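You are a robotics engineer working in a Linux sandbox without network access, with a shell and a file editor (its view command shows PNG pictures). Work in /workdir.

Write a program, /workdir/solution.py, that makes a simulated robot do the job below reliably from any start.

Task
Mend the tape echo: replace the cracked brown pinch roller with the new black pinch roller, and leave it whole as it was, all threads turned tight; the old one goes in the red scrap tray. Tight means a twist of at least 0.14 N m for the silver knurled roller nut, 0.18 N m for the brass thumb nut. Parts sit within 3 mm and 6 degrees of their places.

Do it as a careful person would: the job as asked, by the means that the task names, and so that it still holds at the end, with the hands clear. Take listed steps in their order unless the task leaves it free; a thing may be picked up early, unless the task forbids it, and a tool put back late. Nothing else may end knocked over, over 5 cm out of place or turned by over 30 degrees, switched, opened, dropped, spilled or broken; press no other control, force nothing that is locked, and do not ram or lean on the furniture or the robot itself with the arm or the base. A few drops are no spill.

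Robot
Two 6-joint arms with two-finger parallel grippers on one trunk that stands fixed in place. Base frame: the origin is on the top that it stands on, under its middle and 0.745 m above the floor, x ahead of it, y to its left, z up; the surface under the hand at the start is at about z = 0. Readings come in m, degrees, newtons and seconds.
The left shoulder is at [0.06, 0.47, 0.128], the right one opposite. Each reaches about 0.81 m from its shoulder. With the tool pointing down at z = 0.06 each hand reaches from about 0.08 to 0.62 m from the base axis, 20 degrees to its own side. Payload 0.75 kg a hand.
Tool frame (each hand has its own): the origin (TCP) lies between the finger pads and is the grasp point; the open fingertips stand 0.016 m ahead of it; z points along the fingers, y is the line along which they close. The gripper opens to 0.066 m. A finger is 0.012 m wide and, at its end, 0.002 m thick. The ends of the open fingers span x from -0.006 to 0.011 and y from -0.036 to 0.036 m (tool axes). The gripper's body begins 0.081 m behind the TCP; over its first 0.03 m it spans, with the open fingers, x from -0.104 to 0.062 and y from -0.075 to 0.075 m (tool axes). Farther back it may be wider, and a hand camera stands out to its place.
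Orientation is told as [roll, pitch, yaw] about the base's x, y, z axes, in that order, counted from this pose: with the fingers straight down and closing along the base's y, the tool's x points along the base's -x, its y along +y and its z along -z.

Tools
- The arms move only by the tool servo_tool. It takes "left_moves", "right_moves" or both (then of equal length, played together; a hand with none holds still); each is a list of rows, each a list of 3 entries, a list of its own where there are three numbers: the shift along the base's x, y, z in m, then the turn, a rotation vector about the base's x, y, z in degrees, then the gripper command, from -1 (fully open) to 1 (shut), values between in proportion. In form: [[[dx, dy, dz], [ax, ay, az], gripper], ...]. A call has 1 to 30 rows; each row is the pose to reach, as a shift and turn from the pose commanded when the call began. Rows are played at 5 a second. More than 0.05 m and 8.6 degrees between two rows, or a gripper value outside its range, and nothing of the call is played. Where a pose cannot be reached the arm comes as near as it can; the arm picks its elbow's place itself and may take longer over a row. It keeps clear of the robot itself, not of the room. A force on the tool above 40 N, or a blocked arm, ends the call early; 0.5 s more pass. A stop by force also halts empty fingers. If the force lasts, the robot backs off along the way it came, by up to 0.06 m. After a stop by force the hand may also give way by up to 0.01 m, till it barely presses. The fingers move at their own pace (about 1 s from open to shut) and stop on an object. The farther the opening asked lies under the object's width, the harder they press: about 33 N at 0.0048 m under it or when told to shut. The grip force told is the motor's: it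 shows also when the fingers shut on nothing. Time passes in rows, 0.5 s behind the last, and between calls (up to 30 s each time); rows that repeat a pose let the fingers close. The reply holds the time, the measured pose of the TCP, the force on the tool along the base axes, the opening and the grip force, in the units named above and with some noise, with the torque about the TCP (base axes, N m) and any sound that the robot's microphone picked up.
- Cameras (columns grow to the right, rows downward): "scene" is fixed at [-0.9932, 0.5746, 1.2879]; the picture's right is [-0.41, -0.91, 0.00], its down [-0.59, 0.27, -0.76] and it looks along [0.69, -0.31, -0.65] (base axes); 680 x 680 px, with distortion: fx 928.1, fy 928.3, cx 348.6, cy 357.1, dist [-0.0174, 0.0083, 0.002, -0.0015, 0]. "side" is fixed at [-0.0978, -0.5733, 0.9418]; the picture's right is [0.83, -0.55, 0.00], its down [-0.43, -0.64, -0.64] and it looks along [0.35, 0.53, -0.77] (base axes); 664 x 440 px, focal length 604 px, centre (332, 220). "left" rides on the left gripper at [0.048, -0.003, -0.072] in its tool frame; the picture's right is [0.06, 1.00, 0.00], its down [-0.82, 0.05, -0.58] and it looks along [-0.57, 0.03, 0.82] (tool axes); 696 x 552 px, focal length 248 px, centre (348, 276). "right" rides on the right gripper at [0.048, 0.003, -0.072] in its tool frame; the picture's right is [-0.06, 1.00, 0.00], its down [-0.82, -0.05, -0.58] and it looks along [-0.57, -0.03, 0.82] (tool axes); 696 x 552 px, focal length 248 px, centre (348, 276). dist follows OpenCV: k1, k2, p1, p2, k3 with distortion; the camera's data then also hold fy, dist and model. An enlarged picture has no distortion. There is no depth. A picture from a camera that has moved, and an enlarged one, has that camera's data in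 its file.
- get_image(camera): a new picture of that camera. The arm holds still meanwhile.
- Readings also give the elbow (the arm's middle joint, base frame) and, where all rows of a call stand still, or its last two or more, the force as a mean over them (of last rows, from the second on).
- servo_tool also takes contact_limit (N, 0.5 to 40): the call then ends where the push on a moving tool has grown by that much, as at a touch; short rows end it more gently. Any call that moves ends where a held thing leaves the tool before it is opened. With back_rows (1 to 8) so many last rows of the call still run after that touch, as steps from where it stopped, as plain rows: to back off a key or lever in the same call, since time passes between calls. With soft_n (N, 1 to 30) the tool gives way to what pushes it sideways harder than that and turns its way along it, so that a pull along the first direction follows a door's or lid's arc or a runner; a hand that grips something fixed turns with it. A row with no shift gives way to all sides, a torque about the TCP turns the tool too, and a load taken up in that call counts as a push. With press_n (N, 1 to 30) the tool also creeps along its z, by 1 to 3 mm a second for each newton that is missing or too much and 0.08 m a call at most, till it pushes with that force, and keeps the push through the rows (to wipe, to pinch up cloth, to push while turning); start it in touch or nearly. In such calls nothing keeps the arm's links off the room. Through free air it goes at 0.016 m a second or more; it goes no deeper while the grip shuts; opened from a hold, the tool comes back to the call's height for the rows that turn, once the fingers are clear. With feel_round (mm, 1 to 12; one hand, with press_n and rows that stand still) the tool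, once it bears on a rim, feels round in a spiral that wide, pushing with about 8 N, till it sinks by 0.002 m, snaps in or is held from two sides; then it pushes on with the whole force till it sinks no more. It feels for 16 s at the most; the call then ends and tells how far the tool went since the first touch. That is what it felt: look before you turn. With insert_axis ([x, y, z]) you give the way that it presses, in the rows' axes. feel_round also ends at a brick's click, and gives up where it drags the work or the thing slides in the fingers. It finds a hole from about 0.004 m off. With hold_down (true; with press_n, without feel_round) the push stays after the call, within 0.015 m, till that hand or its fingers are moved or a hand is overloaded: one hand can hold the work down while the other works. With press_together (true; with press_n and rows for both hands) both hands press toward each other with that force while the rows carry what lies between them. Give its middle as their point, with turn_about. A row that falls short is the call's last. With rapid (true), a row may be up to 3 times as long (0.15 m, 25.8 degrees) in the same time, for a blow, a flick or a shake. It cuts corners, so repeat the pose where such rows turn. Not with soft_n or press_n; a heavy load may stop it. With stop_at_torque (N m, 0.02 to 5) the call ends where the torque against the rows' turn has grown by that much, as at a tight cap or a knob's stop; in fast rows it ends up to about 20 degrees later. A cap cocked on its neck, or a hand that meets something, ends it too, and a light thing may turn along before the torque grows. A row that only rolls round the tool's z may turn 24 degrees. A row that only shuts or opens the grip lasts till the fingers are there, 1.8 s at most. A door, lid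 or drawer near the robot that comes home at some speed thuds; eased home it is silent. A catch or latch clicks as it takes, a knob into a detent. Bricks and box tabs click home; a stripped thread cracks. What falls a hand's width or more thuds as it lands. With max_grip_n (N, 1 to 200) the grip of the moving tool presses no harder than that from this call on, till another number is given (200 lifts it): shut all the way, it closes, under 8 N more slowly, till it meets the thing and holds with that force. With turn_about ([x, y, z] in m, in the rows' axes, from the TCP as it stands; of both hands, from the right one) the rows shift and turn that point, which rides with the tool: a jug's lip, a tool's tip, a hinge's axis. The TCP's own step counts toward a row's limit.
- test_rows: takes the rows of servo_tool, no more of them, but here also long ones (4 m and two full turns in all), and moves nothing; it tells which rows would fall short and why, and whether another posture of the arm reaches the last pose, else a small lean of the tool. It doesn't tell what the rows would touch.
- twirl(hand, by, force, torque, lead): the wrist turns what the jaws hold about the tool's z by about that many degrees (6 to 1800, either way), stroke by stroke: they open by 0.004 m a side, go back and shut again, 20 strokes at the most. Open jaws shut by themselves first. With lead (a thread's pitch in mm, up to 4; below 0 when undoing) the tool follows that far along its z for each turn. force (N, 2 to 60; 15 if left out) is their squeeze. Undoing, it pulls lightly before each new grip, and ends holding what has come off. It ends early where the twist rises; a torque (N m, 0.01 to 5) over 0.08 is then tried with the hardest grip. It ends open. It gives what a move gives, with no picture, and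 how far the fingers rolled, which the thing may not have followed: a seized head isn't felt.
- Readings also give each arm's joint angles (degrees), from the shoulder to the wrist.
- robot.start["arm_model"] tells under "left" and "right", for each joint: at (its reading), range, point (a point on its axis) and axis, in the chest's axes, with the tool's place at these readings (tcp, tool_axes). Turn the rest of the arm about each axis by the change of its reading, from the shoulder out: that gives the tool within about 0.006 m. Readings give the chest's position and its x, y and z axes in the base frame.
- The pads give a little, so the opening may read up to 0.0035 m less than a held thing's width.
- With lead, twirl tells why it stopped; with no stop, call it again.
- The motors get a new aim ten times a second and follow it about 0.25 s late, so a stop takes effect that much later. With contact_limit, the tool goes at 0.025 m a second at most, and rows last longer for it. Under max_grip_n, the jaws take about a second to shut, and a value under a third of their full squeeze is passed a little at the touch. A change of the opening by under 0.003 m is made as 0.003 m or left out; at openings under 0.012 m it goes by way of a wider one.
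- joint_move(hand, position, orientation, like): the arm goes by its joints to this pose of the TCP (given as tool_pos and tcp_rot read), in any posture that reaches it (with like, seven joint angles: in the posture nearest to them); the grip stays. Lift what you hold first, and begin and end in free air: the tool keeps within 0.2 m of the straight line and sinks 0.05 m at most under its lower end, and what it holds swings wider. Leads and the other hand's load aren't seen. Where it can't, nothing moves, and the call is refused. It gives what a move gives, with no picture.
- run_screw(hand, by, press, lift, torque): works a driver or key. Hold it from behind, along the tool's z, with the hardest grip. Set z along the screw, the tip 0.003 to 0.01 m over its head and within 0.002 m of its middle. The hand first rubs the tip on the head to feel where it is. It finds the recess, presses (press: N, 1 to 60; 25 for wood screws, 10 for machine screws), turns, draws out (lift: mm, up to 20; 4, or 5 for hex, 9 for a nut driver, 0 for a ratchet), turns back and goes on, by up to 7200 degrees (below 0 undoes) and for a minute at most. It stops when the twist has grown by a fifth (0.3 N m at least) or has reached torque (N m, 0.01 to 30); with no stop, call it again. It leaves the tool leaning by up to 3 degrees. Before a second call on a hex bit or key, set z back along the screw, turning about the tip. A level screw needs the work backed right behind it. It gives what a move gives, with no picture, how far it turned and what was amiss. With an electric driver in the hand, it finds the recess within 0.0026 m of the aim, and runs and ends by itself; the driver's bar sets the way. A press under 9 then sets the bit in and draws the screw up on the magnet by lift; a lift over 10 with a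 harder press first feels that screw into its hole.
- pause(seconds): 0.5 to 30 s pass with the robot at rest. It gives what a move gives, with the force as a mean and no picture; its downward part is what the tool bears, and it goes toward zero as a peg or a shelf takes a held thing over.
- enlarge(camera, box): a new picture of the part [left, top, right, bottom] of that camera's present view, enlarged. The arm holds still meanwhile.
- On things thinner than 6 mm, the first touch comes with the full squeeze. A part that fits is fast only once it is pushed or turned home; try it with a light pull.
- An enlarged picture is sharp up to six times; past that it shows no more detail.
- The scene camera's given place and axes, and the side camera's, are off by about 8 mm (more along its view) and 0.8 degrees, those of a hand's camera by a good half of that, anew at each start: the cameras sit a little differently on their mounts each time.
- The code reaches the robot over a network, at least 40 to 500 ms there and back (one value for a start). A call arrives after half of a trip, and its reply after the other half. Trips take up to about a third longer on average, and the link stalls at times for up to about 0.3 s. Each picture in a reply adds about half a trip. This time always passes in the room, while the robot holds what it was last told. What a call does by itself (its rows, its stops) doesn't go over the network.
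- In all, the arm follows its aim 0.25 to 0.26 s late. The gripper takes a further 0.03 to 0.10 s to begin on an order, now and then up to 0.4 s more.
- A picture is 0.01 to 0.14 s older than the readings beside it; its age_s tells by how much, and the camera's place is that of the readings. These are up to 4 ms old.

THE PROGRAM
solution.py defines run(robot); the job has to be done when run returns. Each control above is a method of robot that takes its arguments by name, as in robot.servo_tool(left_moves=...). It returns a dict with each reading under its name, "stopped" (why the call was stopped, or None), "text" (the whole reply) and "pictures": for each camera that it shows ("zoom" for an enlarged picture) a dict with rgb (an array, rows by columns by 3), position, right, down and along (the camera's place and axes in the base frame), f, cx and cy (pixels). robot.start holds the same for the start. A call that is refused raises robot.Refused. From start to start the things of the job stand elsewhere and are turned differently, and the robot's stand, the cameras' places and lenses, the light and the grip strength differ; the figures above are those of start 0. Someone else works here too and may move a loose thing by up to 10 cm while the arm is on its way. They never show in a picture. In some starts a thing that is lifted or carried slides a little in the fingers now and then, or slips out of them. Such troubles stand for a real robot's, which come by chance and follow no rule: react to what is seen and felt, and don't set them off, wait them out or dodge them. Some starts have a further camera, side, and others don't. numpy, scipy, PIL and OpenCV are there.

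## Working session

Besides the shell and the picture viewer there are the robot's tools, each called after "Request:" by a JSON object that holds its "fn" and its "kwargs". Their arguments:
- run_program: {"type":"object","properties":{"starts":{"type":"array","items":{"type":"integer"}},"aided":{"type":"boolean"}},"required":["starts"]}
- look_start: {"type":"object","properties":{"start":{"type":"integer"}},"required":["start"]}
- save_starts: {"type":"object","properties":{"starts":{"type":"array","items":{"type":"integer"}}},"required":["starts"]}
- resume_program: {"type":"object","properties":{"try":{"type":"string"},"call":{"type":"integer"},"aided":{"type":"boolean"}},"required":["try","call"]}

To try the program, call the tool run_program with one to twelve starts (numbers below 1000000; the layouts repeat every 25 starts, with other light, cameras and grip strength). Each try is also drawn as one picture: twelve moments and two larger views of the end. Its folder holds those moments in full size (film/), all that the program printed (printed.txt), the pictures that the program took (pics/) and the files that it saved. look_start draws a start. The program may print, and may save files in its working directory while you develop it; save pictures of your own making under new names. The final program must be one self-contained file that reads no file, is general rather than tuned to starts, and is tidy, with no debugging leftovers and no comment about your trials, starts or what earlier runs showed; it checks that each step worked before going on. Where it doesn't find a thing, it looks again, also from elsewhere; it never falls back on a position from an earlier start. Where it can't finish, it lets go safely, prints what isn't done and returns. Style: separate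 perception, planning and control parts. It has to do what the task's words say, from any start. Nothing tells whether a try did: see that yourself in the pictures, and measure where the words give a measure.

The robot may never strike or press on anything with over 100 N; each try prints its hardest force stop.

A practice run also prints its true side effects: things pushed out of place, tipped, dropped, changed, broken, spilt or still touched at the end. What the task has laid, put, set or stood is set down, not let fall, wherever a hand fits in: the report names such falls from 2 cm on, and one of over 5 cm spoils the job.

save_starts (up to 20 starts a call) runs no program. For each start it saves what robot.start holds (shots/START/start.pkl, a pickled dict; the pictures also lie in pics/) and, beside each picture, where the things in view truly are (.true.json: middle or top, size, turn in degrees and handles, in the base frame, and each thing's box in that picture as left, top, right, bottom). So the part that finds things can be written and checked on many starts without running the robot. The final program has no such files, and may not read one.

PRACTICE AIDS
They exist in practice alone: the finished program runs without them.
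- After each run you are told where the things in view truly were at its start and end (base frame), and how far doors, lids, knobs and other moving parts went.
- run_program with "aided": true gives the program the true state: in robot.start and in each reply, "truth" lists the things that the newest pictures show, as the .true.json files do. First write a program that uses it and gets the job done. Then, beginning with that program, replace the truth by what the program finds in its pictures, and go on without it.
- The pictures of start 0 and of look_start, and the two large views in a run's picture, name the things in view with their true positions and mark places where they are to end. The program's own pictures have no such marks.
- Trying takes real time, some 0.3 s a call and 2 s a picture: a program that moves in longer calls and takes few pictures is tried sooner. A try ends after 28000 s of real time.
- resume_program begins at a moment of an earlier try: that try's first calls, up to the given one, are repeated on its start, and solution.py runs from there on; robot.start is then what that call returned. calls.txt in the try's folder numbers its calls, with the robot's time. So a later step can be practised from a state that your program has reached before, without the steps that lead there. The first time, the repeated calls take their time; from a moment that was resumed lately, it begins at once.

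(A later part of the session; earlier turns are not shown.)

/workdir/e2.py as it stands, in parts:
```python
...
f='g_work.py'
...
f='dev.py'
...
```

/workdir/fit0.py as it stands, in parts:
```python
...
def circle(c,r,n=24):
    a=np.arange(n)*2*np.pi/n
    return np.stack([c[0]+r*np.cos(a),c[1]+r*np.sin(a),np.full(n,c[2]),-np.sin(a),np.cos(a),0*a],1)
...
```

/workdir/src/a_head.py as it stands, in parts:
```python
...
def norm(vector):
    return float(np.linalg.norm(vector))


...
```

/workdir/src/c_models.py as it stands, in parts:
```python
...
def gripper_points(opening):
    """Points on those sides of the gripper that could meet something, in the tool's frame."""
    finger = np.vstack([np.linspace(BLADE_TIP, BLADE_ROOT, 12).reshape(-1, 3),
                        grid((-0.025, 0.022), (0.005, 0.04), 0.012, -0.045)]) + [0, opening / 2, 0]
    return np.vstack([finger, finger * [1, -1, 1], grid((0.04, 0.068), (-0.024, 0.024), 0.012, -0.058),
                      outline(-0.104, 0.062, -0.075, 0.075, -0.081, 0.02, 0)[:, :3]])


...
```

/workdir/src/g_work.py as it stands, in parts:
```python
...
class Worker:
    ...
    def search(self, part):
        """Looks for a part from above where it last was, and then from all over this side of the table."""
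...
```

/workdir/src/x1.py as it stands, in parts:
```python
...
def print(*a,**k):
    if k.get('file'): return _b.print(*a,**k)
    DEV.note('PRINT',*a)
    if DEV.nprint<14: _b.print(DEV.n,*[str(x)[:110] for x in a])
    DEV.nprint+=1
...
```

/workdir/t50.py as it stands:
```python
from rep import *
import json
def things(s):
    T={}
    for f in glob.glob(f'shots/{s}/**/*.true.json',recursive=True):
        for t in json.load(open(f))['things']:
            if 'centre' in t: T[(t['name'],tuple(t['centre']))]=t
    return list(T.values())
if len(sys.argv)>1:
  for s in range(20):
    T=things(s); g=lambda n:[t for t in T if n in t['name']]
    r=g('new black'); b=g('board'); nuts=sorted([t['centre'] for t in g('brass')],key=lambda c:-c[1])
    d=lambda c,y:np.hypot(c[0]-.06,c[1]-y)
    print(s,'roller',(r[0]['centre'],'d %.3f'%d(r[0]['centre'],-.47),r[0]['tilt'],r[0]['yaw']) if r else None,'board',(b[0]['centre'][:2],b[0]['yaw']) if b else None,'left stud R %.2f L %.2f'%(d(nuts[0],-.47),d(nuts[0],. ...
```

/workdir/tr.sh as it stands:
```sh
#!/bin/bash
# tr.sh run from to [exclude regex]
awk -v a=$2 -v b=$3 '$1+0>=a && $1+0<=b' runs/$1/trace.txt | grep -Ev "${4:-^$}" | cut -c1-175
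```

```bash
cd /workdir && python t50.py 1; cat > t51.py <<'E'
from rep import *
import collections,re
d=pickle.load(open('runs/022_start3/tests.pkl','rb'))
d=[(T,c,t) for T,c,t in d if 'joint' not in t]
ok=np.array(['every row' in t for _,_,t in d]); c=np.array([c for _,c,_ in d])
for lo in np.arange(-.035,.012,.004):
    m=(c>=lo)&(c<lo+.004); print('%.0f'%(lo*1e3),m.sum(),ok[m].sum())
for T,cc,t in d[:12]: print('%.1f'%(cc*1e3),t[40:200])
E
python t51.py
```

```text
0 roller ([0.212, -0.237, 0.017], 'd 0.278', 0, 105.0) board ([0.172, -0.24], -81.0) left stud R 0.54 L 0.45
1 roller ([0.253, -0.448, 0.017], 'd 0.194', 0, -53.0) board ([0.232, -0.421], -105.0) left stud R 0.48 L 0.57
2 roller ([0.295, -0.347, 0.012], 'd 0.265', 23, 110.0) board ([0.245, -0.4], -90.0) left stud R 0.43 L 0.54
3 roller ([0.196, -0.452, 0.014], 'd 0.137', 32, 72.0) board ([0.242, -0.405], -85.0) left stud R 0.43 L 0.64
4 roller ([0.196, -0.458, 0.014], 'd 0.137', 33, -8.0) board ([0.224, -0.414], -103.0) left stud R 0.42 L 0.60
5 roller ([0.259, -0.389, 0.017], 'd 0.215', 0, -48.0) board ([0.244, -0.351], -116.0) left stud R 0.48 L 0.54
6 roller ([0.21, -0.451, 0.015], 'd 0.151', 36, 107.0) board ([0.244, -0.403], -92.0) left stud R 0.40 L 0.58
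7 roller ([0.296, -0.352, 0.013], 'd 0.264', 27, 121.0) board ([0.245, -0.4], -90.0) left stud R 0.44 L 0.58
8 roller ([0.196, -0.348, 0.013], 'd 0.183', 24, 43.0) board ([0.248, -0.392], -91.0) left stud R 0.44 L 0.54
9 roller ([0.217, -0.332, 0.017], 'd 0.209', 0, -130.0) board ([0.189, -0.308], -73.0) left stud R 0.50 L 0.49
10 roller ([0.243, -0.5, 0.015], 'd 0.185', 35, 119.0) board ([0.245, -0.449], -75.0) left stud R 0.44 L 0.70
11 roller ([0.254, -0.443, 0.017], 'd 0.196', 0, -172.0) board ([0.231, -0.407], -101.0) left stud R 0.43 L 0.61
12 roller ([0.228, -0.376, 0.014], 'd 0.193', 32, 113.0) board ([0.26, -0.328], -65.0) left stud R 0.52 L 0.50
13 roller ([0.231, -0.439, 0.017], 'd 0.174', 0, -3.0) board ([0.239, -0.41], -86.0) left stud R 0.45 L 0.60
14 roller ([0.21, -0.42, 0.017], 'd 0.158', 0, 159.0) board ([0.246, -0.414], -99.0) left stud R 0.46 L 0.61
15 roller ([0.24, -0.305, 0.017], 'd 0.244', 0, 38.0) board ([0.196, -0.324], -100.0) left stud R 0.51 L 0.50
16 roller ([0.293, -0.279, 0.015], 'd 0.301', 37, 43.0) board ([0.245, -0.3], -90.0) left stud R 0.50 L 0.52
17 roller ([0.291, -0.396, 0.013], 'd 0.243', 24, 93.0) board ([0.236, -0.387], -84.0) left stud R 0.40 L 0.58
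18 roller ([0.19, -0.421, 0.017], 'd 0.139', 0, -145.0) board ([0.231, -0.403], -88.0) left stud R 0.39 L 0.58
19 roller ([0.222, -0.323, 0.014], 'd 0.219', 31, 50.0) board ([0.243, -0.368], -66.0) left stud R 0.51 L 0.53
-35 35 1
-31 35 3
-27 36 1
-23 41 7
-19 34 6
-15 38 9
-11 52 12
-7 26 10
-3 36 12
1 34 17
5 28 15
9 17 7
-28.3 2: the arm would meet the robot's body; short by 0.034 m and 0.0 degrees; no clear posture reaches the last pose from here)
-23.3 2: the arm would meet the robot's body; short by 0.046 m and 0.0 degrees; no clear posture reaches the last pose from here)
-1.5 
0.7 
-30.4 2: the arm would meet the robot's body; short by 0.051 m and 0.0 degrees; no clear posture reaches the last pose from here)
-10.0 2: the arm would meet the robot's body; short by 0.055 m and 0.0 degrees; no clear posture reaches the last pose from here)
3.5 2: the arm would meet the robot's body; short by 0.019 m and 0.0 degrees; no clear posture reaches the last pose from here)
-8.5 2: the arm would meet the robot's body; short by 0.036 m and 0.0 degrees; no clear posture reaches the last pose from here)
-22.7 2: the arm would meet the robot's body; short by 0.037 m and 0.0 degrees; no clear posture reaches the last pose from here)
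10.3 
6.3 
-32.9 2: the arm would meet the robot's body; short by 0.05 m and 0.0 degrees; no clear posture reaches the last pose from here)
```

```bash
cd /workdir && cat > t51.py <<'E'
from rep import *
import collections,re
d=pickle.load(open('runs/022_start3/tests.pkl','rb'))
d=[(T,c,t) for T,c,t in d if 'joint' not in t]
ok=np.array(['every row' in t for _,_,t in d]); c=np.array([c for _,c,_ in d])
T=np.array([x[0] for x in d]); S=np.array([.06,-.47,0])
short=np.array([float(re.search(r'short by ([\d.]+)',t).group(1)) if 'short' in t else 0 for _,_,t in d])
print(np.percentile(short[~ok],[0,5,25,50,75,95,100]))
def best_thr(f):
    o=np.argsort(f); y=ok[o]; err=np.r_[0,np.cumsum(y)]+np.r_[np.cumsum((~y)[::-1])[::-1],0]; k=err.argmin(); return err[k],f[o][min(k,len(f)-1)]
print('n',len(ok),ok.sum(),'mine',best_thr(c))
for z in (0.016,0,-.02,-.04,-.06,-.08,-.1,-.13,-.16,-.2):
    p=T[:,:3,3]+z*T[:,:3,2]-S
    print(z,'radial',best_thr(np.hypot(p[:,0],p[:,1])),'x',best_thr(p[:,0]),'sphere',[best_thr(np.linalg.norm(p-[0,0,h],axis=1))[0] for h in (0,.05,.1,.128)])
im=np.full((700,1400,3),255,np.uint8)
for t,o in zip(T,ok):
    p=t[:3,3]-S; q=(int(p[0]*3500),int(500-p[1]*3500)); cv2.circle(im,q,4,(0,160,0) if o else (0,0,255),-1)
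    q=(700+int(np.hypot(*p[:2])*3500),int(600-p[2]*7000)); cv2.circle(im,q,4,(0,160,0) if o else (0,0,255),-1)
cv2.imwrite('v.png',im)
E
python t51.py
```

```text
[0.003 0.006 0.017 0.028 0.038 0.05  0.061]
n 412 100 mine (np.int64(98), np.float64(0.0047178048397847755))
0.016 radial (np.int64(54), np.float64(0.1482599783038562)) x (np.int64(68), np.float64(0.13837409691966296)) sphere [np.int64(52), np.int64(62), np.int64(73), np.int64(78)]
0 radial (np.int64(49), np.float64(0.15133556210605115)) x (np.int64(60), np.float64(0.14402173416902805)) sphere [np.int64(46), np.int64(54), np.int64(65), np.int64(72)]
-0.02 radial (np.int64(41), np.float64(0.155351798023773)) x (np.int64(54), np.float64(0.14676668960582084)) sphere [np.int64(39), np.int64(39), np.int64(57), np.int64(66)]
-0.04 radial (np.int64(42), np.float64(0.15908700348713264)) x (np.int64(48), np.float64(0.15120981049430024)) sphere [np.int64(40), np.int64(34), np.int64(50), np.int64(63)]
-0.06 radial (np.int64(48), np.float64(0.16257328910718774)) x (np.int64(51), np.float64(0.15738538470476623)) sphere [np.int64(41), np.int64(37), np.int64(51), np.int64(65)]
-0.08 radial (np.int64(70), np.float64(0.17000478939337596)) x (np.int64(65), np.float64(0.1635471486285422)) sphere [np.int64(43), np.int64(45), np.int64(65), np.int64(74)]
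-0.1 radial (np.int64(84), np.float64(0.18400082201712514)) x (np.int64(78), np.float64(0.17005557618115505)) sphere [np.int64(53), np.int64(56), np.int64(79), np.int64(84)]
-0.13 radial (np.int64(92), np.float64(0.2124915566518742)) x (np.int64(92), np.float64(0.17749765450629)) sphere [np.int64(68), np.int64(78), np.int64(90), np.int64(92)]
-0.16 radial (np.int64(94), np.float64(0.23249666671783006)) x (np.int64(98), np.float64(0.22963822573490023)) sphere [np.int64(76), np.int64(89), np.int64(94), np.int64(94)]
-0.2 radial (np.int64(100), np.float64(0.2582852729209784)) x (np.int64(99), np.float64(0.24726039220778512)) sphere [np.int64(84), np.int64(94), np.int64(96), np.int64(96)]
```

View /workdir/v.png

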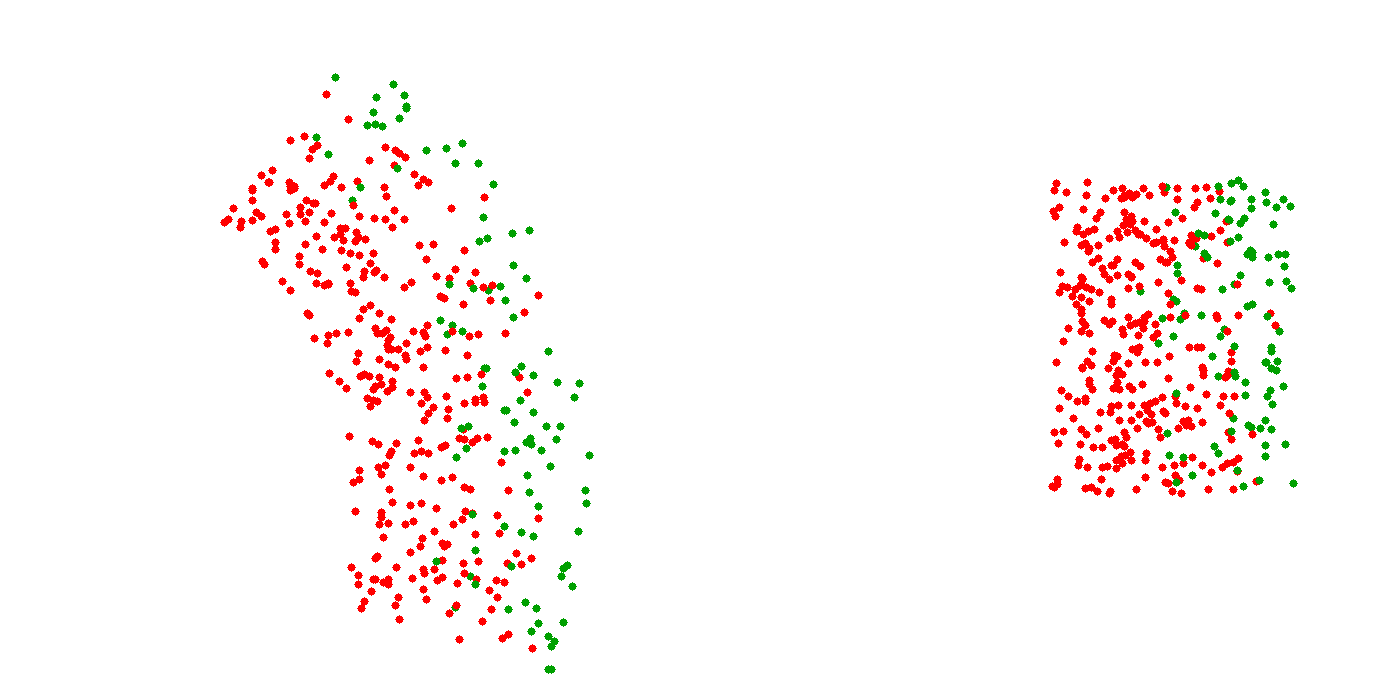

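```bash
cd /workdir && cat > t52.py <<'E'
from rep import *
import re
from scipy.optimize import differential_evolution
d=pickle.load(open('runs/022_start3/tests.pkl','rb'))
d=[(T,c,t) for T,c,t in d if 'joint' not in t]
ok=np.array(['every row' in t for _,_,t in d])
T=np.array([x[0] for x in d]); S=np.array([.06,-.47,0])
short=np.array([float(re.search(r'short by ([\d.]+)',t).group(1)) if 'short' in t else 0 for _,_,t in d])
G=gripper_points(.044)
P=G@T[:,:3,:3].transpose(0,2,1)+T[:,None,:3,3]-S
def best_thr(f):
    o=np.argsort(f); y=ok[o]; err=np.r_[0,np.cumsum(y)]+np.r_[np.cumsum((~y)[::-1])[::-1],0]; k=err.argmin(); return int(err[k]),round(float(f[o][min(k,len(f)-1)]),4)
def sd(P,hx,hy,r,h,cx=0):
    a=np.linalg.norm(np.maximum(abs(P[...,:2]-[cx,0])-[hx,hy],0),axis=-1)-r; b=P[...,2]-h
    return np.hypot(np.maximum(a,0),np.maximum(b,0))+np.minimum(np.maximum(a,b),0)
for name,sel in (('all',np.ones(len(G),bool)),('fingers',G[:,2]>-.044),('fingers+carr',G[:,2]>-.05),('no body',G[:,2]>-.07)):
    for h in (.02,.04,.06,.08,.1,.13,.17):
        print(name,h,[best_thr(sd(P[:,sel],hx,hx,r,h).min(1)) for hx,r in ((0,.05),(0,.08),(0,.1),(.03,.05),(.05,.02))])
E
python t52.py
```

```text
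all 0.02 [(34, 0.0739), (41, 0.0442), (45, 0.0334), (34, 0.0427), (39, 0.0487)]
all 0.04 [(29, 0.067), (28, 0.0392), (32, 0.0196), (26, 0.0352), (29, 0.0402)]
all 0.06 [(37, 0.0583), (23, 0.0347), (21, 0.0159), (15, 0.0278), (25, 0.0338)]
all 0.08 [(46, 0.0506), (41, 0.0284), (31, 0.0118), (33, 0.0211), (39, 0.0274)]
all 0.1 [(70, 0.0486), (48, 0.0196), (43, 0.002), (45, 0.0169), (50, 0.0194)]
all 0.13 [(89, 0.0511), (78, 0.0204), (62, 0.0), (75, 0.0079), (78, 0.0125)]
all 0.17 [(100, 0.0499), (100, 0.0086), (97, -0.0073), (96, 0.0016), (95, 0.0136)]
fingers 0.02 [(35, 0.0722), (39, 0.0442), (44, 0.0334), (33, 0.0427), (38, 0.0471)]
fingers 0.04 [(25, 0.068), (27, 0.0392), (31, 0.0196), (24, 0.0321), (28, 0.0402)]
fingers 0.06 [(18, 0.065), (19, 0.036), (20, 0.0159), (13, 0.03), (21, 0.0397)]
fingers 0.08 [(18, 0.0627), (19, 0.0327), (19, 0.0127), (15, 0.0253), (21, 0.0342)]
fingers 0.1 [(26, 0.0627), (25, 0.0327), (24, 0.0126), (19, 0.0253), (24, 0.0324)]
fingers 0.13 [(26, 0.0627), (26, 0.0327), (26, 0.0127), (18, 0.0253), (23, 0.035)]
fingers 0.17 [(26, 0.0627), (26, 0.0327), (26, 0.0127), (18, 0.0253), (23, 0.035)]
fingers+carr 0.02 [(35, 0.0739), (40, 0.0442), (44, 0.0334), (33, 0.0427), (38, 0.0487)]
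fingers+carr 0.04 [(24, 0.0688), (27, 0.0392), (31, 0.0196), (25, 0.0352), (29, 0.0402)]
fingers+carr 0.06 [(29, 0.0644), (21, 0.0347), (20, 0.0159), (15, 0.0287), (23, 0.0344)]
fingers+carr 0.08 [(37, 0.056), (31, 0.0308), (26, 0.0136), (26, 0.0212), (30, 0.0308)]
fingers+carr 0.1 [(39, 0.0523), (41, 0.0217), (37, 0.0062), (32, 0.0169), (34, 0.0248)]
fingers+carr 0.13 [(40, 0.0514), (40, 0.0214), (40, 0.0014), (30, 0.0169), (31, 0.0243)]
fingers+carr 0.17 [(40, 0.0514), (40, 0.0214), (40, 0.0014), (30, 0.0169), (31, 0.0243)]
no body 0.02 [(35, 0.0722), (40, 0.0442), (44, 0.0334), (33, 0.0427), (38, 0.0487)]
no body 0.04 [(30, 0.067), (28, 0.0392), (31, 0.0196), (26, 0.0352), (29, 0.0402)]
no body 0.06 [(36, 0.0583), (23, 0.0347), (21, 0.0159), (16, 0.0278), (26, 0.0338)]
no body 0.08 [(40, 0.0523), (40, 0.0308), (31, 0.0118), (33, 0.0212), (38, 0.0274)]
no body 0.1 [(45, 0.0498), (43, 0.0205), (42, 0.002), (42, 0.0169), (47, 0.0248)]
no body 0.13 [(45, 0.05), (45, 0.02), (45, 0.0), (42, 0.0169), (43, 0.0248)]
no body 0.17 [(45, 0.05), (45, 0.02), (45, 0.0), (42, 0.0169), (43, 0.0248)]
```

```bash
cd /workdir && cat >> t52.py <<'E'
print('-----')
fing=G[:,2]>-.05
def score(x,show=False):
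    hx,hy,r,h,cx,m,mb=x
    f=np.minimum(sd(P[:,fing],hx,hy,r,h,cx).min(1)-m,sd(P[:,~fing],hx,hy,r,h,cx).min(1)-mb)
    if show: return f
    return np.logaddexp(0,-np.where(ok,f,-f)/.0015).sum()
res=differential_evolution(score,[(0,.08),(0,.08),(0,.11),(.03,.15),(-.03,.03),(0,.04),(-.02,.04)],maxiter=25,popsize=8,seed=1,polish=True)
print(res.x.round(4),res.fun); f=score(res.x,True); print('errors',((f>0)!=ok).sum(),np.sort(f[(f>0)!=ok]*1e3).round(1))
E
sed -i 's/^for name,sel in.*/for name,sel in ():/' t52.py; time python t52.py
```

```text
-----
[ 0.0537  0.0386  0.0504  0.0733  0.0007  0.0029 -0.0154] 23.832557760024827
errors 11 [-5.4 -2.  -1.8 -0.4 -0.3 -0.1  0.2  0.5  0.8  0.9  1.3]
real	0m10.058s
user	0m9.636s
sys	0m1.283s
```

```bash
cd /workdir && cat > t53.py <<'E'
exec(open('t52.py').read().split("print('-----')")[0])
fing=G[:,2]>-.05
f=sd(P[:,fing],.0537,.0386,.0504,.0733).min(1)-.003
lean=np.degrees(np.arccos(-T[:,2,2]))
B=P[:,~fing]; rad=np.hypot(B[...,0],B[...,1]); k=rad.argmin(1); rb=rad.min(1); zb=B[np.arange(len(B)),k,2]
W=T[:,:3,3]-.2*T[:,:3,2]-S
o=np.argsort(rb)
for i in o:
    if f[i]>-.001 and (rb[i]<.075 or not ok[i]): print(int(ok[i]),'f %.1f body r %.0f z %.0f lean %.0f wrist r %.0f tcp r %.0f'%(f[i]*1e3,rb[i]*1e3,zb[i]*1e3,lean[i],np.hypot(*W[i,:2])*1e3,np.hypot(*(T[i,:2,3]-S[:2]))*1e3))
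E
python t53.py; grep -n "reach_for\|PRINT\|travel" runs/021_start3/trace.txt | awk -F: '{print $2}' | awk '$1>385 && $1<470' | head -20
```

```text
1 f 12.4 body r 34 z 150 lean 11 wrist r 174 tcp r 152
1 f 14.1 body r 44 z 146 lean 8 wrist r 184 tcp r 157
1 f 17.9 body r 46 z 145 lean 18 wrist r 193 tcp r 156
1 f 25.7 body r 48 z 148 lean 7 wrist r 178 tcp r 154
1 f 4.3 body r 49 z 170 lean 25 wrist r 213 tcp r 136
1 f 14.2 body r 51 z 160 lean 19 wrist r 202 tcp r 144
1 f 14.4 body r 54 z 162 lean 17 wrist r 198 tcp r 149
1 f 2.6 body r 55 z 137 lean 15 wrist r 204 tcp r 156
0 f 1.7 body r 55 z 141 lean 1 wrist r 152 tcp r 149
1 f 10.6 body r 56 z 165 lean 24 wrist r 219 tcp r 139
1 f 16.8 body r 56 z 132 lean 18 wrist r 176 tcp r 161
1 f 11.8 body r 57 z 168 lean 32 wrist r 220 tcp r 148
1 f 12.2 body r 58 z 152 lean 24 wrist r 204 tcp r 151
1 f 18.7 body r 62 z 127 lean 33 wrist r 195 tcp r 167
0 f 0.2 body r 63 z 160 lean 25 wrist r 223 tcp r 144
1 f 5.6 body r 63 z 144 lean 29 wrist r 228 tcp r 136
1 f 10.2 body r 64 z 167 lean 26 wrist r 220 tcp r 137
1 f 4.2 body r 66 z 129 lean 12 wrist r 202 tcp r 162
1 f 3.5 body r 67 z 134 lean 5 wrist r 169 tcp r 158
1 f 2.9 body r 67 z 134 lean 5 wrist r 170 tcp r 153
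1 f 8.7 body r 68 z 162 lean 20 wrist r 224 tcp r 158
1 f 11.9 body r 68 z 138 lean 9 wrist r 177 tcp r 155
1 f 5.5 body r 69 z 145 lean 5 wrist r 178 tcp r 162
1 f 5.9 body r 69 z 135 lean 2 wrist r 158 tcp r 151
1 f 10.4 body r 69 z 188 lean 30 wrist r 234 tcp r 136
1 f 0.1 body r 71 z 101 lean 3 wrist r 142 tcp r 132
1 f 10.3 body r 71 z 131 lean 1 wrist r 165 tcp r 165
0 f 0.3 body r 72 z 131 lean 26 wrist r 177 tcp r 145
0 f -0.1 body r 72 z 136 lean 5 wrist r 161 tcp r 149
1 f 2.2 body r 73 z 140 lean 21 wrist r 220 tcp r 147
1 f 2.0 body r 73 z 150 lean 31 wrist r 232 tcp r 158
1 f 6.6 body r 73 z 142 lean 10 wrist r 163 tcp r 145
1 f 9.3 body r 75 z 101 lean 5 wrist r 151 tcp r 135
0 f 1.0 body r 76 z 97 lean 34 wrist r 194 tcp r 165
0 f 1.4 body r 82 z 101 lean 5 wrist r 159 tcp r 149
0 f -0.4 body r 84 z 111 lean 17 wrist r 177 tcp r 143
0 f 0.7 body r 88 z 130 lean 17 wrist r 190 tcp r 154
0 f 1.4 body r 102 z 160 lean 25 wrist r 224 tcp r 141
386 709s  travel 1 (-184.6 283.4 130.0 y-44 l0.0) miss 0.5
388 712s   travel 1 (-185.3 282.7 46.0 y-38 l18.6) miss 2.6
399 726s  travel 1 (-224.2 558.8 314.1 y21 l1.7) miss 1.0
399 726s  >reach_for new roller
400 730s   travel 1 (32.8 -267.3 77.9 y30 l12.7) miss 0.6
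409 742s  travel 1 (22.3 -271.7 49.9 y30 l12.9) miss 1.1
412 747s   travel 2 (39.0 -104.2 104.4 y45 l42.9) miss 1.8
421 758s  >reach_for new roller
423 764s   travel 2 (30.3 -111.8 138.0 y90 l0.0) miss 0.4
436 785s   travel 2 (0.2 -24.5 135.6 y90 l0.2) miss 0.9
453 808s  >reach_for spacer
454 809s   travel 1 (41.4 31.8 138.0 y90 l0.0) miss 1.6
464 824s  travel 2 (41.1 30.4 107.6 y90 l0.7) miss 2.1
467 828s   travel 2 (-0.2 -24.1 135.1 y75 l0.0) miss 0.7
```

```bash
cd /workdir && for s in 0 3 4 9 14 18; do echo "== $s"; grep -E "PRINT" runs/021_start$s/trace.txt | cut -c1-110; done; ./tr.sh 021_start3 368 392 'nudge'
```

```text
== 0
159 306s  PRINT Setback: the left brass thumb nut does not come off
234 439s  PRINT Setback: the left brass thumb nut slipped out of the fingers
266 488s  PRINT Setback: the fingers met something at the left brass thumb nut
280 514s  PRINT Setback: stopped in row 7 (right hand): the held thing left the tool; the commanded pose is no
280 514s  PRINT NOT DONE take off the left brass thumb nut
== 3
384 705s  PRINT Setback: something is in the way of the old roller
605 1056s  PRINT Setback: the head cover is not in its place
637 1103s  PRINT Setback: the head cover is not in its place
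734 1254s  PRINT Setback: the right brass thumb nut does not take the thread
875 1524s  PRINT done
== 4
153 285s  PRINT Setback: the left brass thumb nut does not come off
456 805s  PRINT Setback: the right hand has no way to take the new roller
457 807s  PRINT Setback: the right hand has no way to take the new roller
458 809s  PRINT Setback: the right hand has no way to take the new roller
459 811s  PRINT Setback: the right hand has no way to take the new roller
459 811s  PRINT NOT DONE fit the new roller
== 9
794 1550s  PRINT done
== 14
376 678s  PRINT Setback: the silver roller nut does not come off
462 817s  PRINT Setback: the fingers met something at the old roller
1044 1694s  PRINT done
== 18
1021 1669s  PRINT done
370 685s   advance 8 of 19.0 left 2.8 l (-29.0 111.4 92.3 y-45 l15.1) F[-1, 5, -2] Mz0.01 w43.9 g0
373 690s   settle 3 [0.1 -0.5 -1.5 -0.0 -0.0 -0.1]
374 691s  grip l (-27.2 111.6 91.7 y-45 l15.0) F[-2, 4, 0] Mz0.03 w30.7 g23
376 696s  travel 2 (-182.7 283.8 130.0 y-44 l0.0) miss 2.4
377 696s  fit_in old roller [0.9 -1.0 -0.1 2.7 -3.4 -0.0] m70 s0.81 d0.2
377 696s  see_load held (7.0 0.6 20.6 y-137 l19.3)
377 696s  fit_in scrap tray [-0.5 0.5 -8.3 0.4 2.3 -0.2] m71 s0.97 d0.9
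377 696s  _note scrap tray (-184.6 283.4 0.0 y37 l0.0)
377 696s  >put (-184.6 283.4 4.0 y37 l0.0)
378 698s   travel 1 (-185.1 283.2 45.8 y-38 l19.3) miss 2.5
379 698s   fit_in old roller [0.2 0.4 -0.1 -1.3 2.5 0.0] m70 s0.82 d0.2
379 698s   see_load held (6.8 0.3 20.7 y-136 l16.7)
380 700s   settle 1 [0.4 0.3 -2.6 0.3 0.3 0.2]
381 700s   fit_in old roller [0.0 -0.1 -0.1 -0.2 -0.4 -0.0] m71 s0.84 d0.2
381 700s   see_load held (6.8 0.5 20.8 y-136 l16.8)
381 700s   line_up 4 load (-184.9 283.2 18.6 y96 l0.6)
384 705s   advance 3 of 22.6 left 18.4 l (-182.3 280.9 36.3 y-38 l17.9) F[1, -2, 4] Mz-0.01 w30.7 g22
384 705s   lower_to -4.0: load (-181.9 281.5 14.4 y96 l1.3)
384 705s  PRINT Setback: something is in the way of the old roller
386 709s  travel 1 (-184.6 283.4 130.0 y-44 l0.0) miss 0.5
387 709s  fit_in old roller [-0.2 -0.2 -0.1 1.0 -1.6 0.0] m72 s0.83 d0.2
387 709s  see_load held (7.0 0.6 20.8 y-136 l18.6)
387 709s  fit_in scrap tray [-0.8 0.0 0.6 -0.1 -0.4 0.0] m67 s0.94 d0.7
387 709s  _note scrap tray (-185.0 283.0 0.0 y37 l0.0)
387 709s  >put (-185.0 283.0 4.0 y37 l0.0)
388 712s   travel 1 (-185.3 282.7 46.0 y-38 l18.6) miss 2.6
389 712s   fit_in old roller [0.2 0.4 -0.1 -2.0 3.0 -0.0] m82 s0.95 d0.2
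389 712s   see_load held (6.5 0.3 21.0 y-136 l15.0)
390 713s   settle 1 [-0.8 0.0 -1.3 -0.0 -0.0 -0.2]
391 713s   fit_in old roller [-0.2 -0.3 -0.1 1.8 -1.4 0.0] m73 s0.85 d0.2
391 713s   see_load held (6.7 0.3 21.0 y-136 l17.3)
391 713s   line_up 4 load (-184.3 283.1 17.2 y97 l2.3)
```

```bash
cd /workdir && ./tr.sh 021_start3 575 668 'nudge|see_load|fit_in deck' | cut -c1-150
```

```text
577 1015s   settle 3 [-0.9 -0.6 -0.1 -0.6 0.4 -0.0]
578 1016s  grip r (-190.4 39.3 41.1 y90 l0.7) F[0, 2, 2] Mz0.02 w46.8 g33
578 1016s  >slip_on (0.0 0.0 74.0 y-0 l0.0)
580 1023s   travel 2 (0.6 0.3 130.8 y90 l0.7) miss 0.6
581 1023s   fit_in head cover [0.8 -0.3 0.1 0.4 0.2 0.1] m60 s1.00 d0.1
586 1031s   settle 5 [0.3 -0.4 -0.4 -0.1 -0.0 -0.1]
587 1031s   fit_in head cover [0.0 -0.0 0.0 0.0 0.1 -0.0] m60 s1.00 d0.1
591 1037s   settle 4 [-0.2 -0.1 -0.1 0.1 0.1 0.1]
592 1037s   fit_in head cover [-0.0 -0.0 0.0 -0.0 -0.0 0.0] m60 s1.00 d0.1
596 1044s   settle 4 [-0.2 0.1 -0.5 -0.1 0.1 -0.0]
597 1044s   fit_in head cover [0.0 0.0 0.0 -0.0 0.0 -0.0] m60 s1.00 d0.1
597 1044s   line_up 19 load (0.2 0.4 80.9 y-0 l0.1)
600 1048s   advance 3 of 6.9 left 1.5 r (-0.0 1.9 117.6 y90 l0.6) F[-2, -2, -1] Mz-0.02 w46.8 g33
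600 1048s   lower_to 74.0: load (0.1 1.0 75.5 y-0 l0.6)
601 1050s   advance 1 of 1.5 left 1.5 r (0.3 2.7 117.6 y90 l0.6) F[-1, -2, -1] Mz0.01 w46.8 g33
601 1050s   lower_to 74.0: load (0.4 1.8 75.5 y-0 l0.5)
602 1053s  press r (0.1 5.2 114.6 y90 l1.8) F[-6, -4, 28] Mz0.09 w46.8 g33
603 1054s  grip r (1.7 3.8 101.8 y90 l1.0) F[0, 0, 2] Mz-0.02 w60.8 g0
605 1056s  fit_in head cover [0.3 2.4 0.2 -5.6 0.1 -0.0] m73 s0.99 d0.1
605 1056s  _note head cover (0.8 3.7 72.8 y0 l4.1)
605 1056s  PRINT Setback: the head cover is not in its place
606 1059s  >reach_for head cover
608 1062s   travel 2 (0.5 10.2 164.6 y90 l4.1) miss 1.4
609 1062s   fit_in head cover [-0.1 -0.0 0.2 -0.1 0.1 0.0] m73 s0.99 d0.2
609 1062s   _note head cover (0.6 3.6 73.0 y0 l4.2)
610 1064s   settle 1 [-0.1 -0.5 0.1 -0.0 0.0 0.2]
611 1064s   fit_in head cover [0.1 0.2 -0.2 0.1 -0.0 -0.0] m74 s1.00 d0.1
611 1064s   _note head cover (0.8 3.8 72.8 y0 l4.1)
613 1067s   settle 2 [0.3 0.0 -0.9 0.3 -0.2 -0.1]
617 1074s   advance 4 of 25.8 left -0.8 r (0.0 6.4 113.9 y90 l4.4) F[-1, -2, -2] Mz-0.01 w60.8 g0
618 1076s   settle 1 [-0.2 0.3 0.4 0.2 -0.3 -0.1]
619 1078s  grip r (0.9 6.3 114.6 y90 l4.4) F[-1, 0, 0] Mz-0.01 w46.8 g33
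619 1078s  >slip_on (0.0 0.0 74.0 y-0 l0.0)
621 1082s   travel 2 (0.3 -0.5 130.3 y90 l0.4) miss 0.3
622 1082s   fit_in head cover [-0.0 -0.3 0.1 -0.4 -1.8 1.3] m51 s0.85 d0.1
625 1086s   settle 3 [-0.2 0.0 0.2 -0.2 -0.1 0.0]
626 1086s   fit_in head cover [0.2 -0.0 0.2 0.3 1.4 -0.1] m61 s1.00 d0.1
628 1090s   settle 2 [0.1 -0.1 -0.7 -0.1 0.0 0.1]
629 1090s   fit_in head cover [0.0 0.0 0.1 -0.1 0.3 -0.0] m61 s1.00 d0.1
629 1090s   line_up 10 load (-0.2 0.1 80.9 y-0 l0.3)
632 1095s   advance 3 of 6.9 left 1.2 r (0.8 0.9 116.7 y89 l1.1) F[0, 0, 0] Mz0.01 w46.8 g33
632 1095s   lower_to 74.0: load (0.4 0.6 75.2 y0 l0.7)
633 1096s   advance 1 of 1.2 left 1.2 r (1.3 1.8 116.6 y89 l0.9) F[-1, 0, -1] Mz0.04 w46.8 g33
633 1096s   lower_to 74.0: load (1.0 1.7 75.2 y0 l0.5)
634 1100s  press r (0.4 4.4 113.4 y90 l1.5) F[-6, -4, 32] Mz0.17 w46.8 g33
635 1101s  grip r (1.9 3.4 101.3 y89 l0.3) F[0, 0, 3] Mz0.01 w60.8 g0
637 1103s  fit_in head cover [0.4 3.0 0.6 -5.7 -0.1 -0.3] m73 s0.99 d0.1
637 1103s  _note head cover (0.9 4.0 72.8 y0 l4.1)
637 1103s  PRINT Setback: the head cover is not in its place
638 1106s  >reach_for head cover
640 1108s   travel 2 (0.6 10.6 164.6 y90 l4.1) miss 0.8
641 1108s   fit_in head cover [-0.1 -0.1 0.2 -0.1 -0.2 0.0] m73 s0.99 d0.2
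641 1108s   _note head cover (0.8 3.9 73.0 y0 l4.2)
643 1112s   settle 2 [-0.2 -0.2 0.8 0.3 -0.0 -0.1]
644 1112s   fit_in head cover [0.0 0.0 -0.1 0.1 0.1 -0.0] m74 s1.00 d0.1
644 1112s   _note head cover (0.8 4.0 72.9 y0 l4.1)
647 1118s   advance 3 of 25.1 left -0.4 r (0.5 7.2 114.3 y90 l4.7) F[1, 2, 1] Mz0.00 w60.8 g0
648 1120s  grip r (0.5 7.2 113.8 y90 l4.6) F[1, 2, 0] Mz0.01 w46.8 g33
648 1120s  >slip_on (0.0 0.0 74.0 y-0 l0.0)
650 1124s   travel 2 (-0.2 0.2 129.6 y90 l0.5) miss 0.3
651 1124s   fit_in head cover [-0.1 -0.4 0.1 0.1 -0.1 -0.2] m60 s1.00 d0.1
652 1126s   settle 1 [0.0 -0.2 0.1 -0.1 0.0 0.1]
653 1126s   fit_in head cover [-0.0 0.0 0.0 -0.0 0.2 0.0] m60 s1.00 d0.1
656 1131s   settle 3 [-0.0 0.2 -0.6 -0.4 -0.1 -0.1]
657 1131s   fit_in head cover [0.0 -0.0 0.0 -0.0 0.0 -0.0] m60 s1.00 d0.1
657 1131s   line_up 9 load (-0.0 -0.3 81.1 y0 l0.4)
660 1136s   advance 3 of 7.1 left -1.4 r (-0.0 0.3 113.6 y90 l1.6) F[0, -2, -1] Mz-0.02 w46.8 g33
660 1136s   lower_to 74.0: load (-0.3 -1.0 72.6 y0 l1.1)
660 1136s   lower_to 74.0: load (-0.3 -1.0 72.6 y0 l1.1)
661 1139s  <servo_tool>  heard: snap
661 1139s  press r (-0.3 -0.3 109.9 y90 l0.1) F[-10, -9, 32] Mz-0.02 w46.8 g34
662 1140s  grip r (1.9 2.3 98.6 y90 l0.3) F[1, 0, 2] Mz0.01 w60.8 g0
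664 1142s  fit_in head cover [0.1 0.9 0.6 -0.4 -0.4 0.0] m73 s0.99 d0.1
664 1142s  _note head cover (-0.1 -0.1 70.0 y-0 l0.0)
665 1144s  grip r (5.2 6.1 138.2 y90 l0.4) F[1, 1, 0] Mz-0.04 w60.8 g0
665 1144s  CHECKPOINT 14
665 1144s  ===== 14 fit the lid
665 1144s  >reach_for lid
668 1151s   travel 3 (200.4 -357.0 124.4 y0 l14.0) miss 0.7
```

```bash
cd /workdir && for r in 020_start6 021_start9 021_start14 021_start18; do echo "== $r"; awk '/fit the head cover/,/CHECKPOINT 14/' runs/$r/trace.txt | grep -E "line_up|lower_to|press|snap|advance" | tail -n +2 | cut -c1-120; done; for s in 3 9 14 18; do echo "== $s"; awk '/=====/{n=$0} /line_up/{c[n]++} END{for(k in c) print c[k],k}' runs/021_start$s/trace.txt | grep fit | sort -k2 -n | awk '{printf "%s:%s ", $5,$1} END{print ""}'; done
```

```text
== 020_start6
655 1210s   line_up 9 load (0.0 0.4 81.2 y-0 l0.6)
659 1217s   advance 4 of 7.2 left -0.3 r (0.7 -0.0 116.0 y90 l2.3) F[0, 1, -2] Mz0.01 w46.9 g33
659 1217s   lower_to 74.0: load (-0.3 -0.3 73.8 y-0 l0.7)
659 1217s   lower_to 74.0: load (-0.3 -0.3 73.8 y-0 l0.7)
660 1221s  <servo_tool>  heard: snap
660 1221s  press r (0.7 -0.4 111.4 y90 l0.5) F[-4, -7, 30] Mz0.01 w46.9 g33
== 021_start9
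546 1080s   line_up 26 load (0.5 0.5 81.1 y0 l0.6)
551 1088s   advance 5 of 7.1 left 2.1 r (1.5 1.6 118.3 y90 l0.6) F[-1, -3, -1] Mz0.01 w46.7 g33
551 1088s   lower_to 74.0: load (0.8 0.7 76.1 y0 l0.8)
556 1095s   line_up 5 load (0.2 -0.0 80.9 y0 l0.3)
561 1104s   advance 5 of 6.9 left 1.7 r (0.9 2.0 117.9 y90 l0.9) F[0, -2, -1] Mz0.00 w46.7 g32
561 1104s   lower_to 74.0: load (0.7 0.8 75.7 y-0 l0.6)
587 1142s   line_up 26 load (0.7 -0.8 79.5 y0 l1.0)
590 1148s   advance 3 of 5.5 left -0.0 r (0.7 0.6 116.2 y90 l1.4) F[0, 0, -1] Mz-0.01 w46.7 g33
590 1148s   lower_to 74.0: load (-0.2 -1.1 74.0 y-0 l1.8)
590 1148s   advance 0 of 0.0 left 0.0 r (0.7 0.6 116.2 y90 l1.4) F[0, 0, -1] Mz-0.01 w46.7 g33
590 1148s   lower_to 74.0: load (-0.2 -1.1 74.0 y-0 l1.8)
591 1152s  <servo_tool>  heard: snap
591 1152s  press r (-0.1 -0.4 111.0 y90 l0.8) F[-4, -9, 30] Mz-0.03 w46.7 g33
== 021_start14
677 1143s   line_up 23 load (0.2 -0.1 80.6 y0 l1.0)
681 1149s   advance 4 of 6.6 left 2.4 r (0.8 1.5 118.3 y-90 l1.5) F[0, -1, -1] Mz0.01 w46.7 g33
681 1149s   lower_to 74.0: load (0.5 0.7 76.4 y-0 l1.1)
708 1182s   line_up 27 load (-0.4 0.1 79.5 y-0 l0.3)
711 1187s   advance 3 of 5.5 left 0.6 r (1.2 0.2 116.6 y-90 l0.7) F[0, 0, -2] Mz0.05 w46.7 g33
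711 1187s   lower_to 74.0: load (1.2 0.2 74.6 y0 l0.2)
711 1187s   advance 0 of 0.6 left 0.6 r (1.2 0.2 116.6 y-90 l0.7) F[0, 0, -2] Mz0.05 w46.7 g33
711 1187s   lower_to 74.0: load (1.2 0.2 74.6 y0 l0.2)
712 1190s  <servo_tool>  heard: snap
712 1190s  press r (-0.5 -0.3 111.1 y-90 l1.2) F[-8, -8, 33] Mz0.04 w46.7 g33
== 021_start18
573 990s   line_up 13 load (-0.0 -0.2 81.0 y-0 l0.5)
577 996s   advance 4 of 7.0 left 0.2 r (1.4 0.7 115.4 y-90 l0.0) F[0, -2, -2] Mz0.03 w46.8 g33
577 996s   lower_to 74.0: load (1.2 -0.8 74.2 y-0 l0.5)
577 996s   advance 0 of 0.2 left 0.2 r (1.4 0.7 115.4 y-90 l0.0) F[0, -2, -2] Mz0.03 w46.8 g33
577 996s   lower_to 74.0: load (1.2 -0.8 74.2 y-0 l0.5)
578 999s  <servo_tool>  heard: snap
578 999s  press r (-0.0 0.0 110.4 y-90 l1.2) F[-8, -11, 32] Mz-0.01 w46.8 g33
== 3
10:2 11:1 12:1 13:3 14:1 15:2 16:1 
== 9
10:1 11:1 12:1 13:3 14:1 15:1 16:2 
== 14
10:1 11:1 12:1 13:2 14:1 15:6 16:4 
== 18
10:2 11:1 12:1 13:1 14:1 15:14 16:2 
```

```bash
cd /workdir && for s in 3 9 14 18; do echo "== $s"; awk '/>tighten/{f=1;printf "%s: ",$0} f&&/roll/{match($0,/q6 [-0-9.]+/);q=substr($0,RSTART+3,RLENGTH-3);match($0,/Mz[-0-9.]+/);printf "%s/%s ",q,substr($0,RSTART+2,RLENGTH-2)} f&&/ w3[0-9]|w4[0-9]/&&/grip/{f=0;print ""}' runs/021_start$s/trace.txt | cut -c1-330; done; ./tr.sh 021_start14 452 475 'see_load|fit_in deck' | cut -c1-140
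```

```text
== 3
548 980s   >tighten silver roller nut: / 40.6/0.08 41.5/0.14 43.1/0.16 44.0/0.12 45.3/0.18 46.7/0.16 47.2/0.25 48.8/0.24 49.9/0.19 51.2/0.25 52.1/0.24 53.7/0.22 
779 1359s   >tighten right brass thumb nut: 66.8/0.11 67.8/0.25 68.8/0.30 69.9/0.36 
862 1508s   >tighten left brass thumb nut: 60.0/-0.03 60.3/0.16 61.3/0.23 62.0/0.29 63.0/0.31 
== 9
498 1004s   >tighten silver roller nut: / 58.1/-0.01 58.7/0.26 59.7/0.24 60.7/0.21 
682 1342s   >tighten right brass thumb nut: 90.5/-0.03 91.2/0.24 91.9/0.31 93.0/0.30 
781 1532s   >tighten left brass thumb nut: 63.2/-0.04 63.8/0.22 64.7/0.31 64.9/0.25 65.8/0.28 
== 14
628 1080s   >tighten silver roller nut: / 58.3/-0.03 58.7/0.14 60.2/0.12 61.1/0.25 62.4/0.28 63.4/0.28 
913 1488s   >tighten right brass thumb nut: 63.5/0.13 63.7/0.24 65.1/0.26 66.6/0.30 67.2/0.32 
1031 1680s   >tighten left brass thumb nut: 60.3/-0.03 60.6/0.14 61.8/0.25 62.5/0.25 63.8/0.35 
== 18
535 940s   >tighten silver roller nut: / 55.2/0.08 56.0/0.16 57.2/0.21 58.1/0.19 59.5/0.23 60.6/0.20 61.9/0.21 63.0/0.26 64.3/0.25 
888 1449s   >tighten right brass thumb nut: -147.6/0.06 -147.1/0.25 -145.7/0.28 -144.9/0.28 
1008 1654s   >tighten left brass thumb nut: 128.1/0.08 128.4/0.21 129.6/0.25 130.6/0.34 130.7/0.30 
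453 802s  travel 2 (-102.9 -278.1 301.6 y-15 l0.2) miss 4.8
453 802s  >reach_for old roller
454 806s   travel 1 (28.9 124.1 138.1 y-75 l15.0) miss 3.4
455 806s   fit_in old roller [0.7 0.9 -0.7 1.1 -1.6 -0.0] m89 s0.85 d0.4
455 806s   _note old roller (31.9 113.4 70.0 y45 l0.0)
458 812s   settle 3 [0.3 -0.4 2.1 -0.4 0.0 -0.2]
459 812s   fit_in old roller [0.9 0.9 -0.6 1.1 -1.5 -0.0] m88 s0.84 d0.3
459 812s   _note old roller (31.9 114.8 70.0 y45 l0.0)
462 817s   advance 3 of 15.9 left 10.6 l (31.4 115.2 100.4 y-75 l15.2) F[0, 3, -2] Mz0.00 w44.1 g0
462 817s  PRINT Setback: the fingers met something at the old roller
463 820s  >reach_for old roller
464 823s   travel 1 (40.6 123.4 138.1 y-135 l15.0) miss 1.4
465 823s   fit_in old roller [-0.5 0.3 -2.6 0.8 1.4 0.0] m102 s0.98 d0.5
465 823s   _note old roller (31.4 114.6 70.0 y45 l0.0)
466 826s   settle 1 [0.1 -0.5 2.3 -0.1 0.1 -0.1]
467 826s   fit_in old roller [-0.3 0.0 -2.1 0.8 -1.3 -0.0] m84 s0.79 d0.4
467 826s   _note old roller (31.1 114.4 70.0 y45 l0.0)
468 827s   nudge [-0.9 1.7 1.1 0.5 0.5 -0.1] l (34.5 115.4 105.2 y-135 l15.0) F[3, -5, 2] Mz-0.01 w44.1 g0
469 829s   nudge [-0.9 1.8 0.8 0.5 0.5 -0.1] l (34.5 115.3 105.5 y-135 l15.0) F[-2, 4, -3] Mz-0.02 w44.1 g0
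470 830s   nudge [-0.6 1.0 3.2 0.3 0.5 -0.1] l (34.2 116.1 103.1 y-135 l14.9) F[3, -4, 0] Mz0.02 w44.1 g0
471 831s   nudge [-0.0 1.2 -1.4 0.3 0.4 0.0] l (33.7 115.9 107.6 y-135 l15.0) F[0, -2, -1] Mz0.01 w44.1 g0
472 833s   nudge [0.5 -0.8 -1.2 -0.2 0.3 0.2] l (33.2 117.7 107.5 y-135 l14.7) F[-1, 0, -1] Mz0.01 w44.1 g0
472 833s   settle 5 [0.5 -0.8 -1.2 -0.2 0.3 0.2]
```

```bash
cd /workdir && awk '/===== 15/,/>screw_down/' runs/021_start18/trace.txt | grep -E "line_up|lower_to|held|_note|grip|advance" | awk '/see_load/{h=$0;next} /line_up/{print h} {print}' | cut -c1-125 | head -70
```

```text
623 1064s   _note right brass thumb nut (-83.7 -108.8 70.0 y28 l0.0)
625 1067s   _note right brass thumb nut (-83.2 -108.6 70.0 y28 l0.0)
631 1076s   advance 2 of 14.0 left -0.8 r (-83.1 -109.6 87.2 y28 l1.2) F[1, 2, -3] Mz-0.02 w40.0 g0
634 1080s  grip r (-82.8 -108.8 87.6 y28 l1.1) F[1, 1, 0] Mz-0.04 w26.0 g22
655 1110s   see_load held (0.4 0.0 19.8 y-0 l0.0)
655 1110s   line_up 18 load (0.1 -75.9 139.8 y180 l0.2)
660 1118s   advance 5 of 7.8 left 3.0 r (0.0 -75.7 154.7 y180 l1.1) F[0, 0, 2] Mz-0.03 w26.0 g22
660 1118s   lower_to 132.0: load (0.1 -75.9 135.0 y180 l1.1)
677 1138s   see_load held (0.4 0.0 19.9 y-0 l0.0)
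677 1138s   line_up 17 load (0.3 -76.1 139.8 y180 l0.3)
681 1144s   advance 4 of 7.8 left 2.8 r (0.5 -76.1 154.7 y-180 l1.6) F[0, 1, 3] Mz-0.04 w26.0 g22
681 1144s   lower_to 132.0: load (0.3 -76.3 134.8 y-180 l1.6)
700 1167s   see_load held (0.3 0.0 19.9 y-0 l0.0)
700 1167s   line_up 19 load (1.1 -75.7 139.1 y180 l0.2)
703 1172s   advance 3 of 7.1 left 6.1 r (0.7 -75.5 158.0 y180 l0.4) F[1, 1, 3] Mz0.00 w26.0 g22
703 1172s   lower_to 132.0: load (1.0 -75.7 138.1 y180 l0.4)
709 1178s   see_load held (0.3 0.0 20.0 y-0 l0.0)
709 1178s   line_up 6 load (-1.0 -75.8 139.5 y-180 l0.1)
712 1183s   advance 3 of 7.5 left 6.6 r (-0.9 -75.7 158.6 y-180 l0.2) F[-1, 1, 2] Mz-0.01 w26.0 g22
712 1183s   lower_to 132.0: load (-0.7 -75.7 138.6 y-180 l0.2)
721 1193s   see_load held (0.3 -0.0 20.0 y-0 l0.0)
721 1193s   line_up 9 load (1.0 -74.7 139.3 y-180 l0.1)
724 1198s   advance 3 of 7.3 left 6.0 r (1.3 -74.6 158.0 y-180 l0.3) F[0, -2, 0] Mz0.03 w26.0 g22
724 1198s   lower_to 132.0: load (1.5 -74.6 138.0 y-180 l0.3)
735 1210s   see_load held (0.2 0.0 20.1 y-0 l0.0)
735 1210s   line_up 11 load (-0.4 -77.1 139.1 y-180 l0.4)
738 1215s   advance 3 of 7.1 left 5.5 r (-0.4 -77.1 157.6 y-180 l0.9) F[-2, -3, 2] Mz0.00 w26.0 g22
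738 1215s   lower_to 132.0: load (-0.5 -77.2 137.5 y-180 l0.9)
747 1226s   see_load held (-0.4 0.0 20.1 y-0 l0.0)
747 1226s   line_up 9 load (-0.9 -74.9 138.9 y180 l0.1)
750 1230s   advance 3 of 6.9 left 6.1 r (-0.6 -74.8 158.2 y180 l0.1) F[0, 0, 2] Mz0.02 w26.0 g22
750 1230s   lower_to 132.0: load (-1.0 -74.9 138.1 y180 l0.1)
758 1239s   see_load held (-0.4 -0.0 20.1 y-0 l0.0)
758 1239s   line_up 8 load (0.6 -77.1 139.5 y180 l0.0)
761 1244s   advance 3 of 7.5 left 5.8 r (1.4 -76.8 157.9 y180 l0.3) F[0, 0, 4] Mz0.01 w26.0 g22
761 1244s   lower_to 132.0: load (0.9 -76.8 137.8 y180 l0.3)
776 1262s   see_load held (0.1 0.0 20.1 y-0 l0.0)
776 1262s   line_up 15 load (2.4 -75.6 139.2 y-180 l0.3)
779 1267s   advance 3 of 7.2 left 5.8 r (3.0 -75.6 158.0 y-180 l0.6) F[0, -2, -1] Mz0.01 w26.0 g22
779 1267s   lower_to 132.0: load (2.9 -75.6 137.8 y-180 l0.6)
787 1276s   see_load held (-0.4 0.0 20.1 y-0 l0.0)
787 1276s   line_up 8 load (1.7 -74.3 139.3 y180 l0.2)
790 1281s   advance 3 of 7.3 left 5.6 r (2.2 -74.3 157.7 y180 l0.4) F[-1, 0, 2] Mz0.00 w26.0 g22
790 1281s   lower_to 132.0: load (1.7 -74.3 137.6 y180 l0.4)
806 1300s   see_load held (0.1 -0.1 20.1 y-0 l0.0)
806 1300s   line_up 16 load (0.7 -73.7 140.1 y-180 l0.3)
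809 1305s   advance 3 of 8.1 left 5.2 r (1.0 -74.1 157.4 y-180 l0.4) F[1, 1, 4] Mz-0.02 w26.0 g22
809 1305s   lower_to 132.0: load (1.2 -73.9 137.2 y-180 l0.4)
816 1313s   see_load held (-0.5 -0.1 19.8 y-0 l0.0)
816 1313s   line_up 7 load (-1.0 -73.2 139.5 y180 l0.0)
819 1317s   advance 3 of 7.5 left 5.8 r (-0.5 -73.4 157.5 y180 l0.5) F[-2, -2, -2] Mz0.00 w26.0 g22
819 1317s   lower_to 132.0: load (-1.1 -73.3 137.8 y180 l0.5)
832 1333s   see_load held (-0.5 -0.1 19.8 y-0 l0.0)
832 1333s   line_up 13 load (-1.8 -74.5 139.8 y180 l0.4)
835 1338s   advance 3 of 7.8 left 5.9 r (-0.8 -74.5 157.7 y-180 l0.2) F[-1, -1, 1] Mz0.01 w26.0 g22
835 1338s   lower_to 132.0: load (-1.3 -74.4 137.9 y-180 l0.2)
846 1350s   see_load held (-0.5 -0.1 19.7 y-0 l0.0)
846 1350s   line_up 11 load (-2.6 -76.1 140.0 y-180 l0.2)
849 1355s   advance 3 of 8.0 left 0.6 r (-1.6 -76.9 152.3 y-180 l0.4) F[0, -1, 6] Mz-0.01 w26.0 g22
849 1355s   lower_to 132.0: load (-2.0 -76.9 132.6 y-180 l0.4)
850 1356s   advance 1 of 1.2 left 1.2 r (-1.6 -76.9 152.3 y-180 l0.4) F[1, -1, 6] Mz0.02 w26.0 g22
850 1356s   lower_to 131.4: load (-2.0 -76.9 132.6 y-180 l0.4)
```

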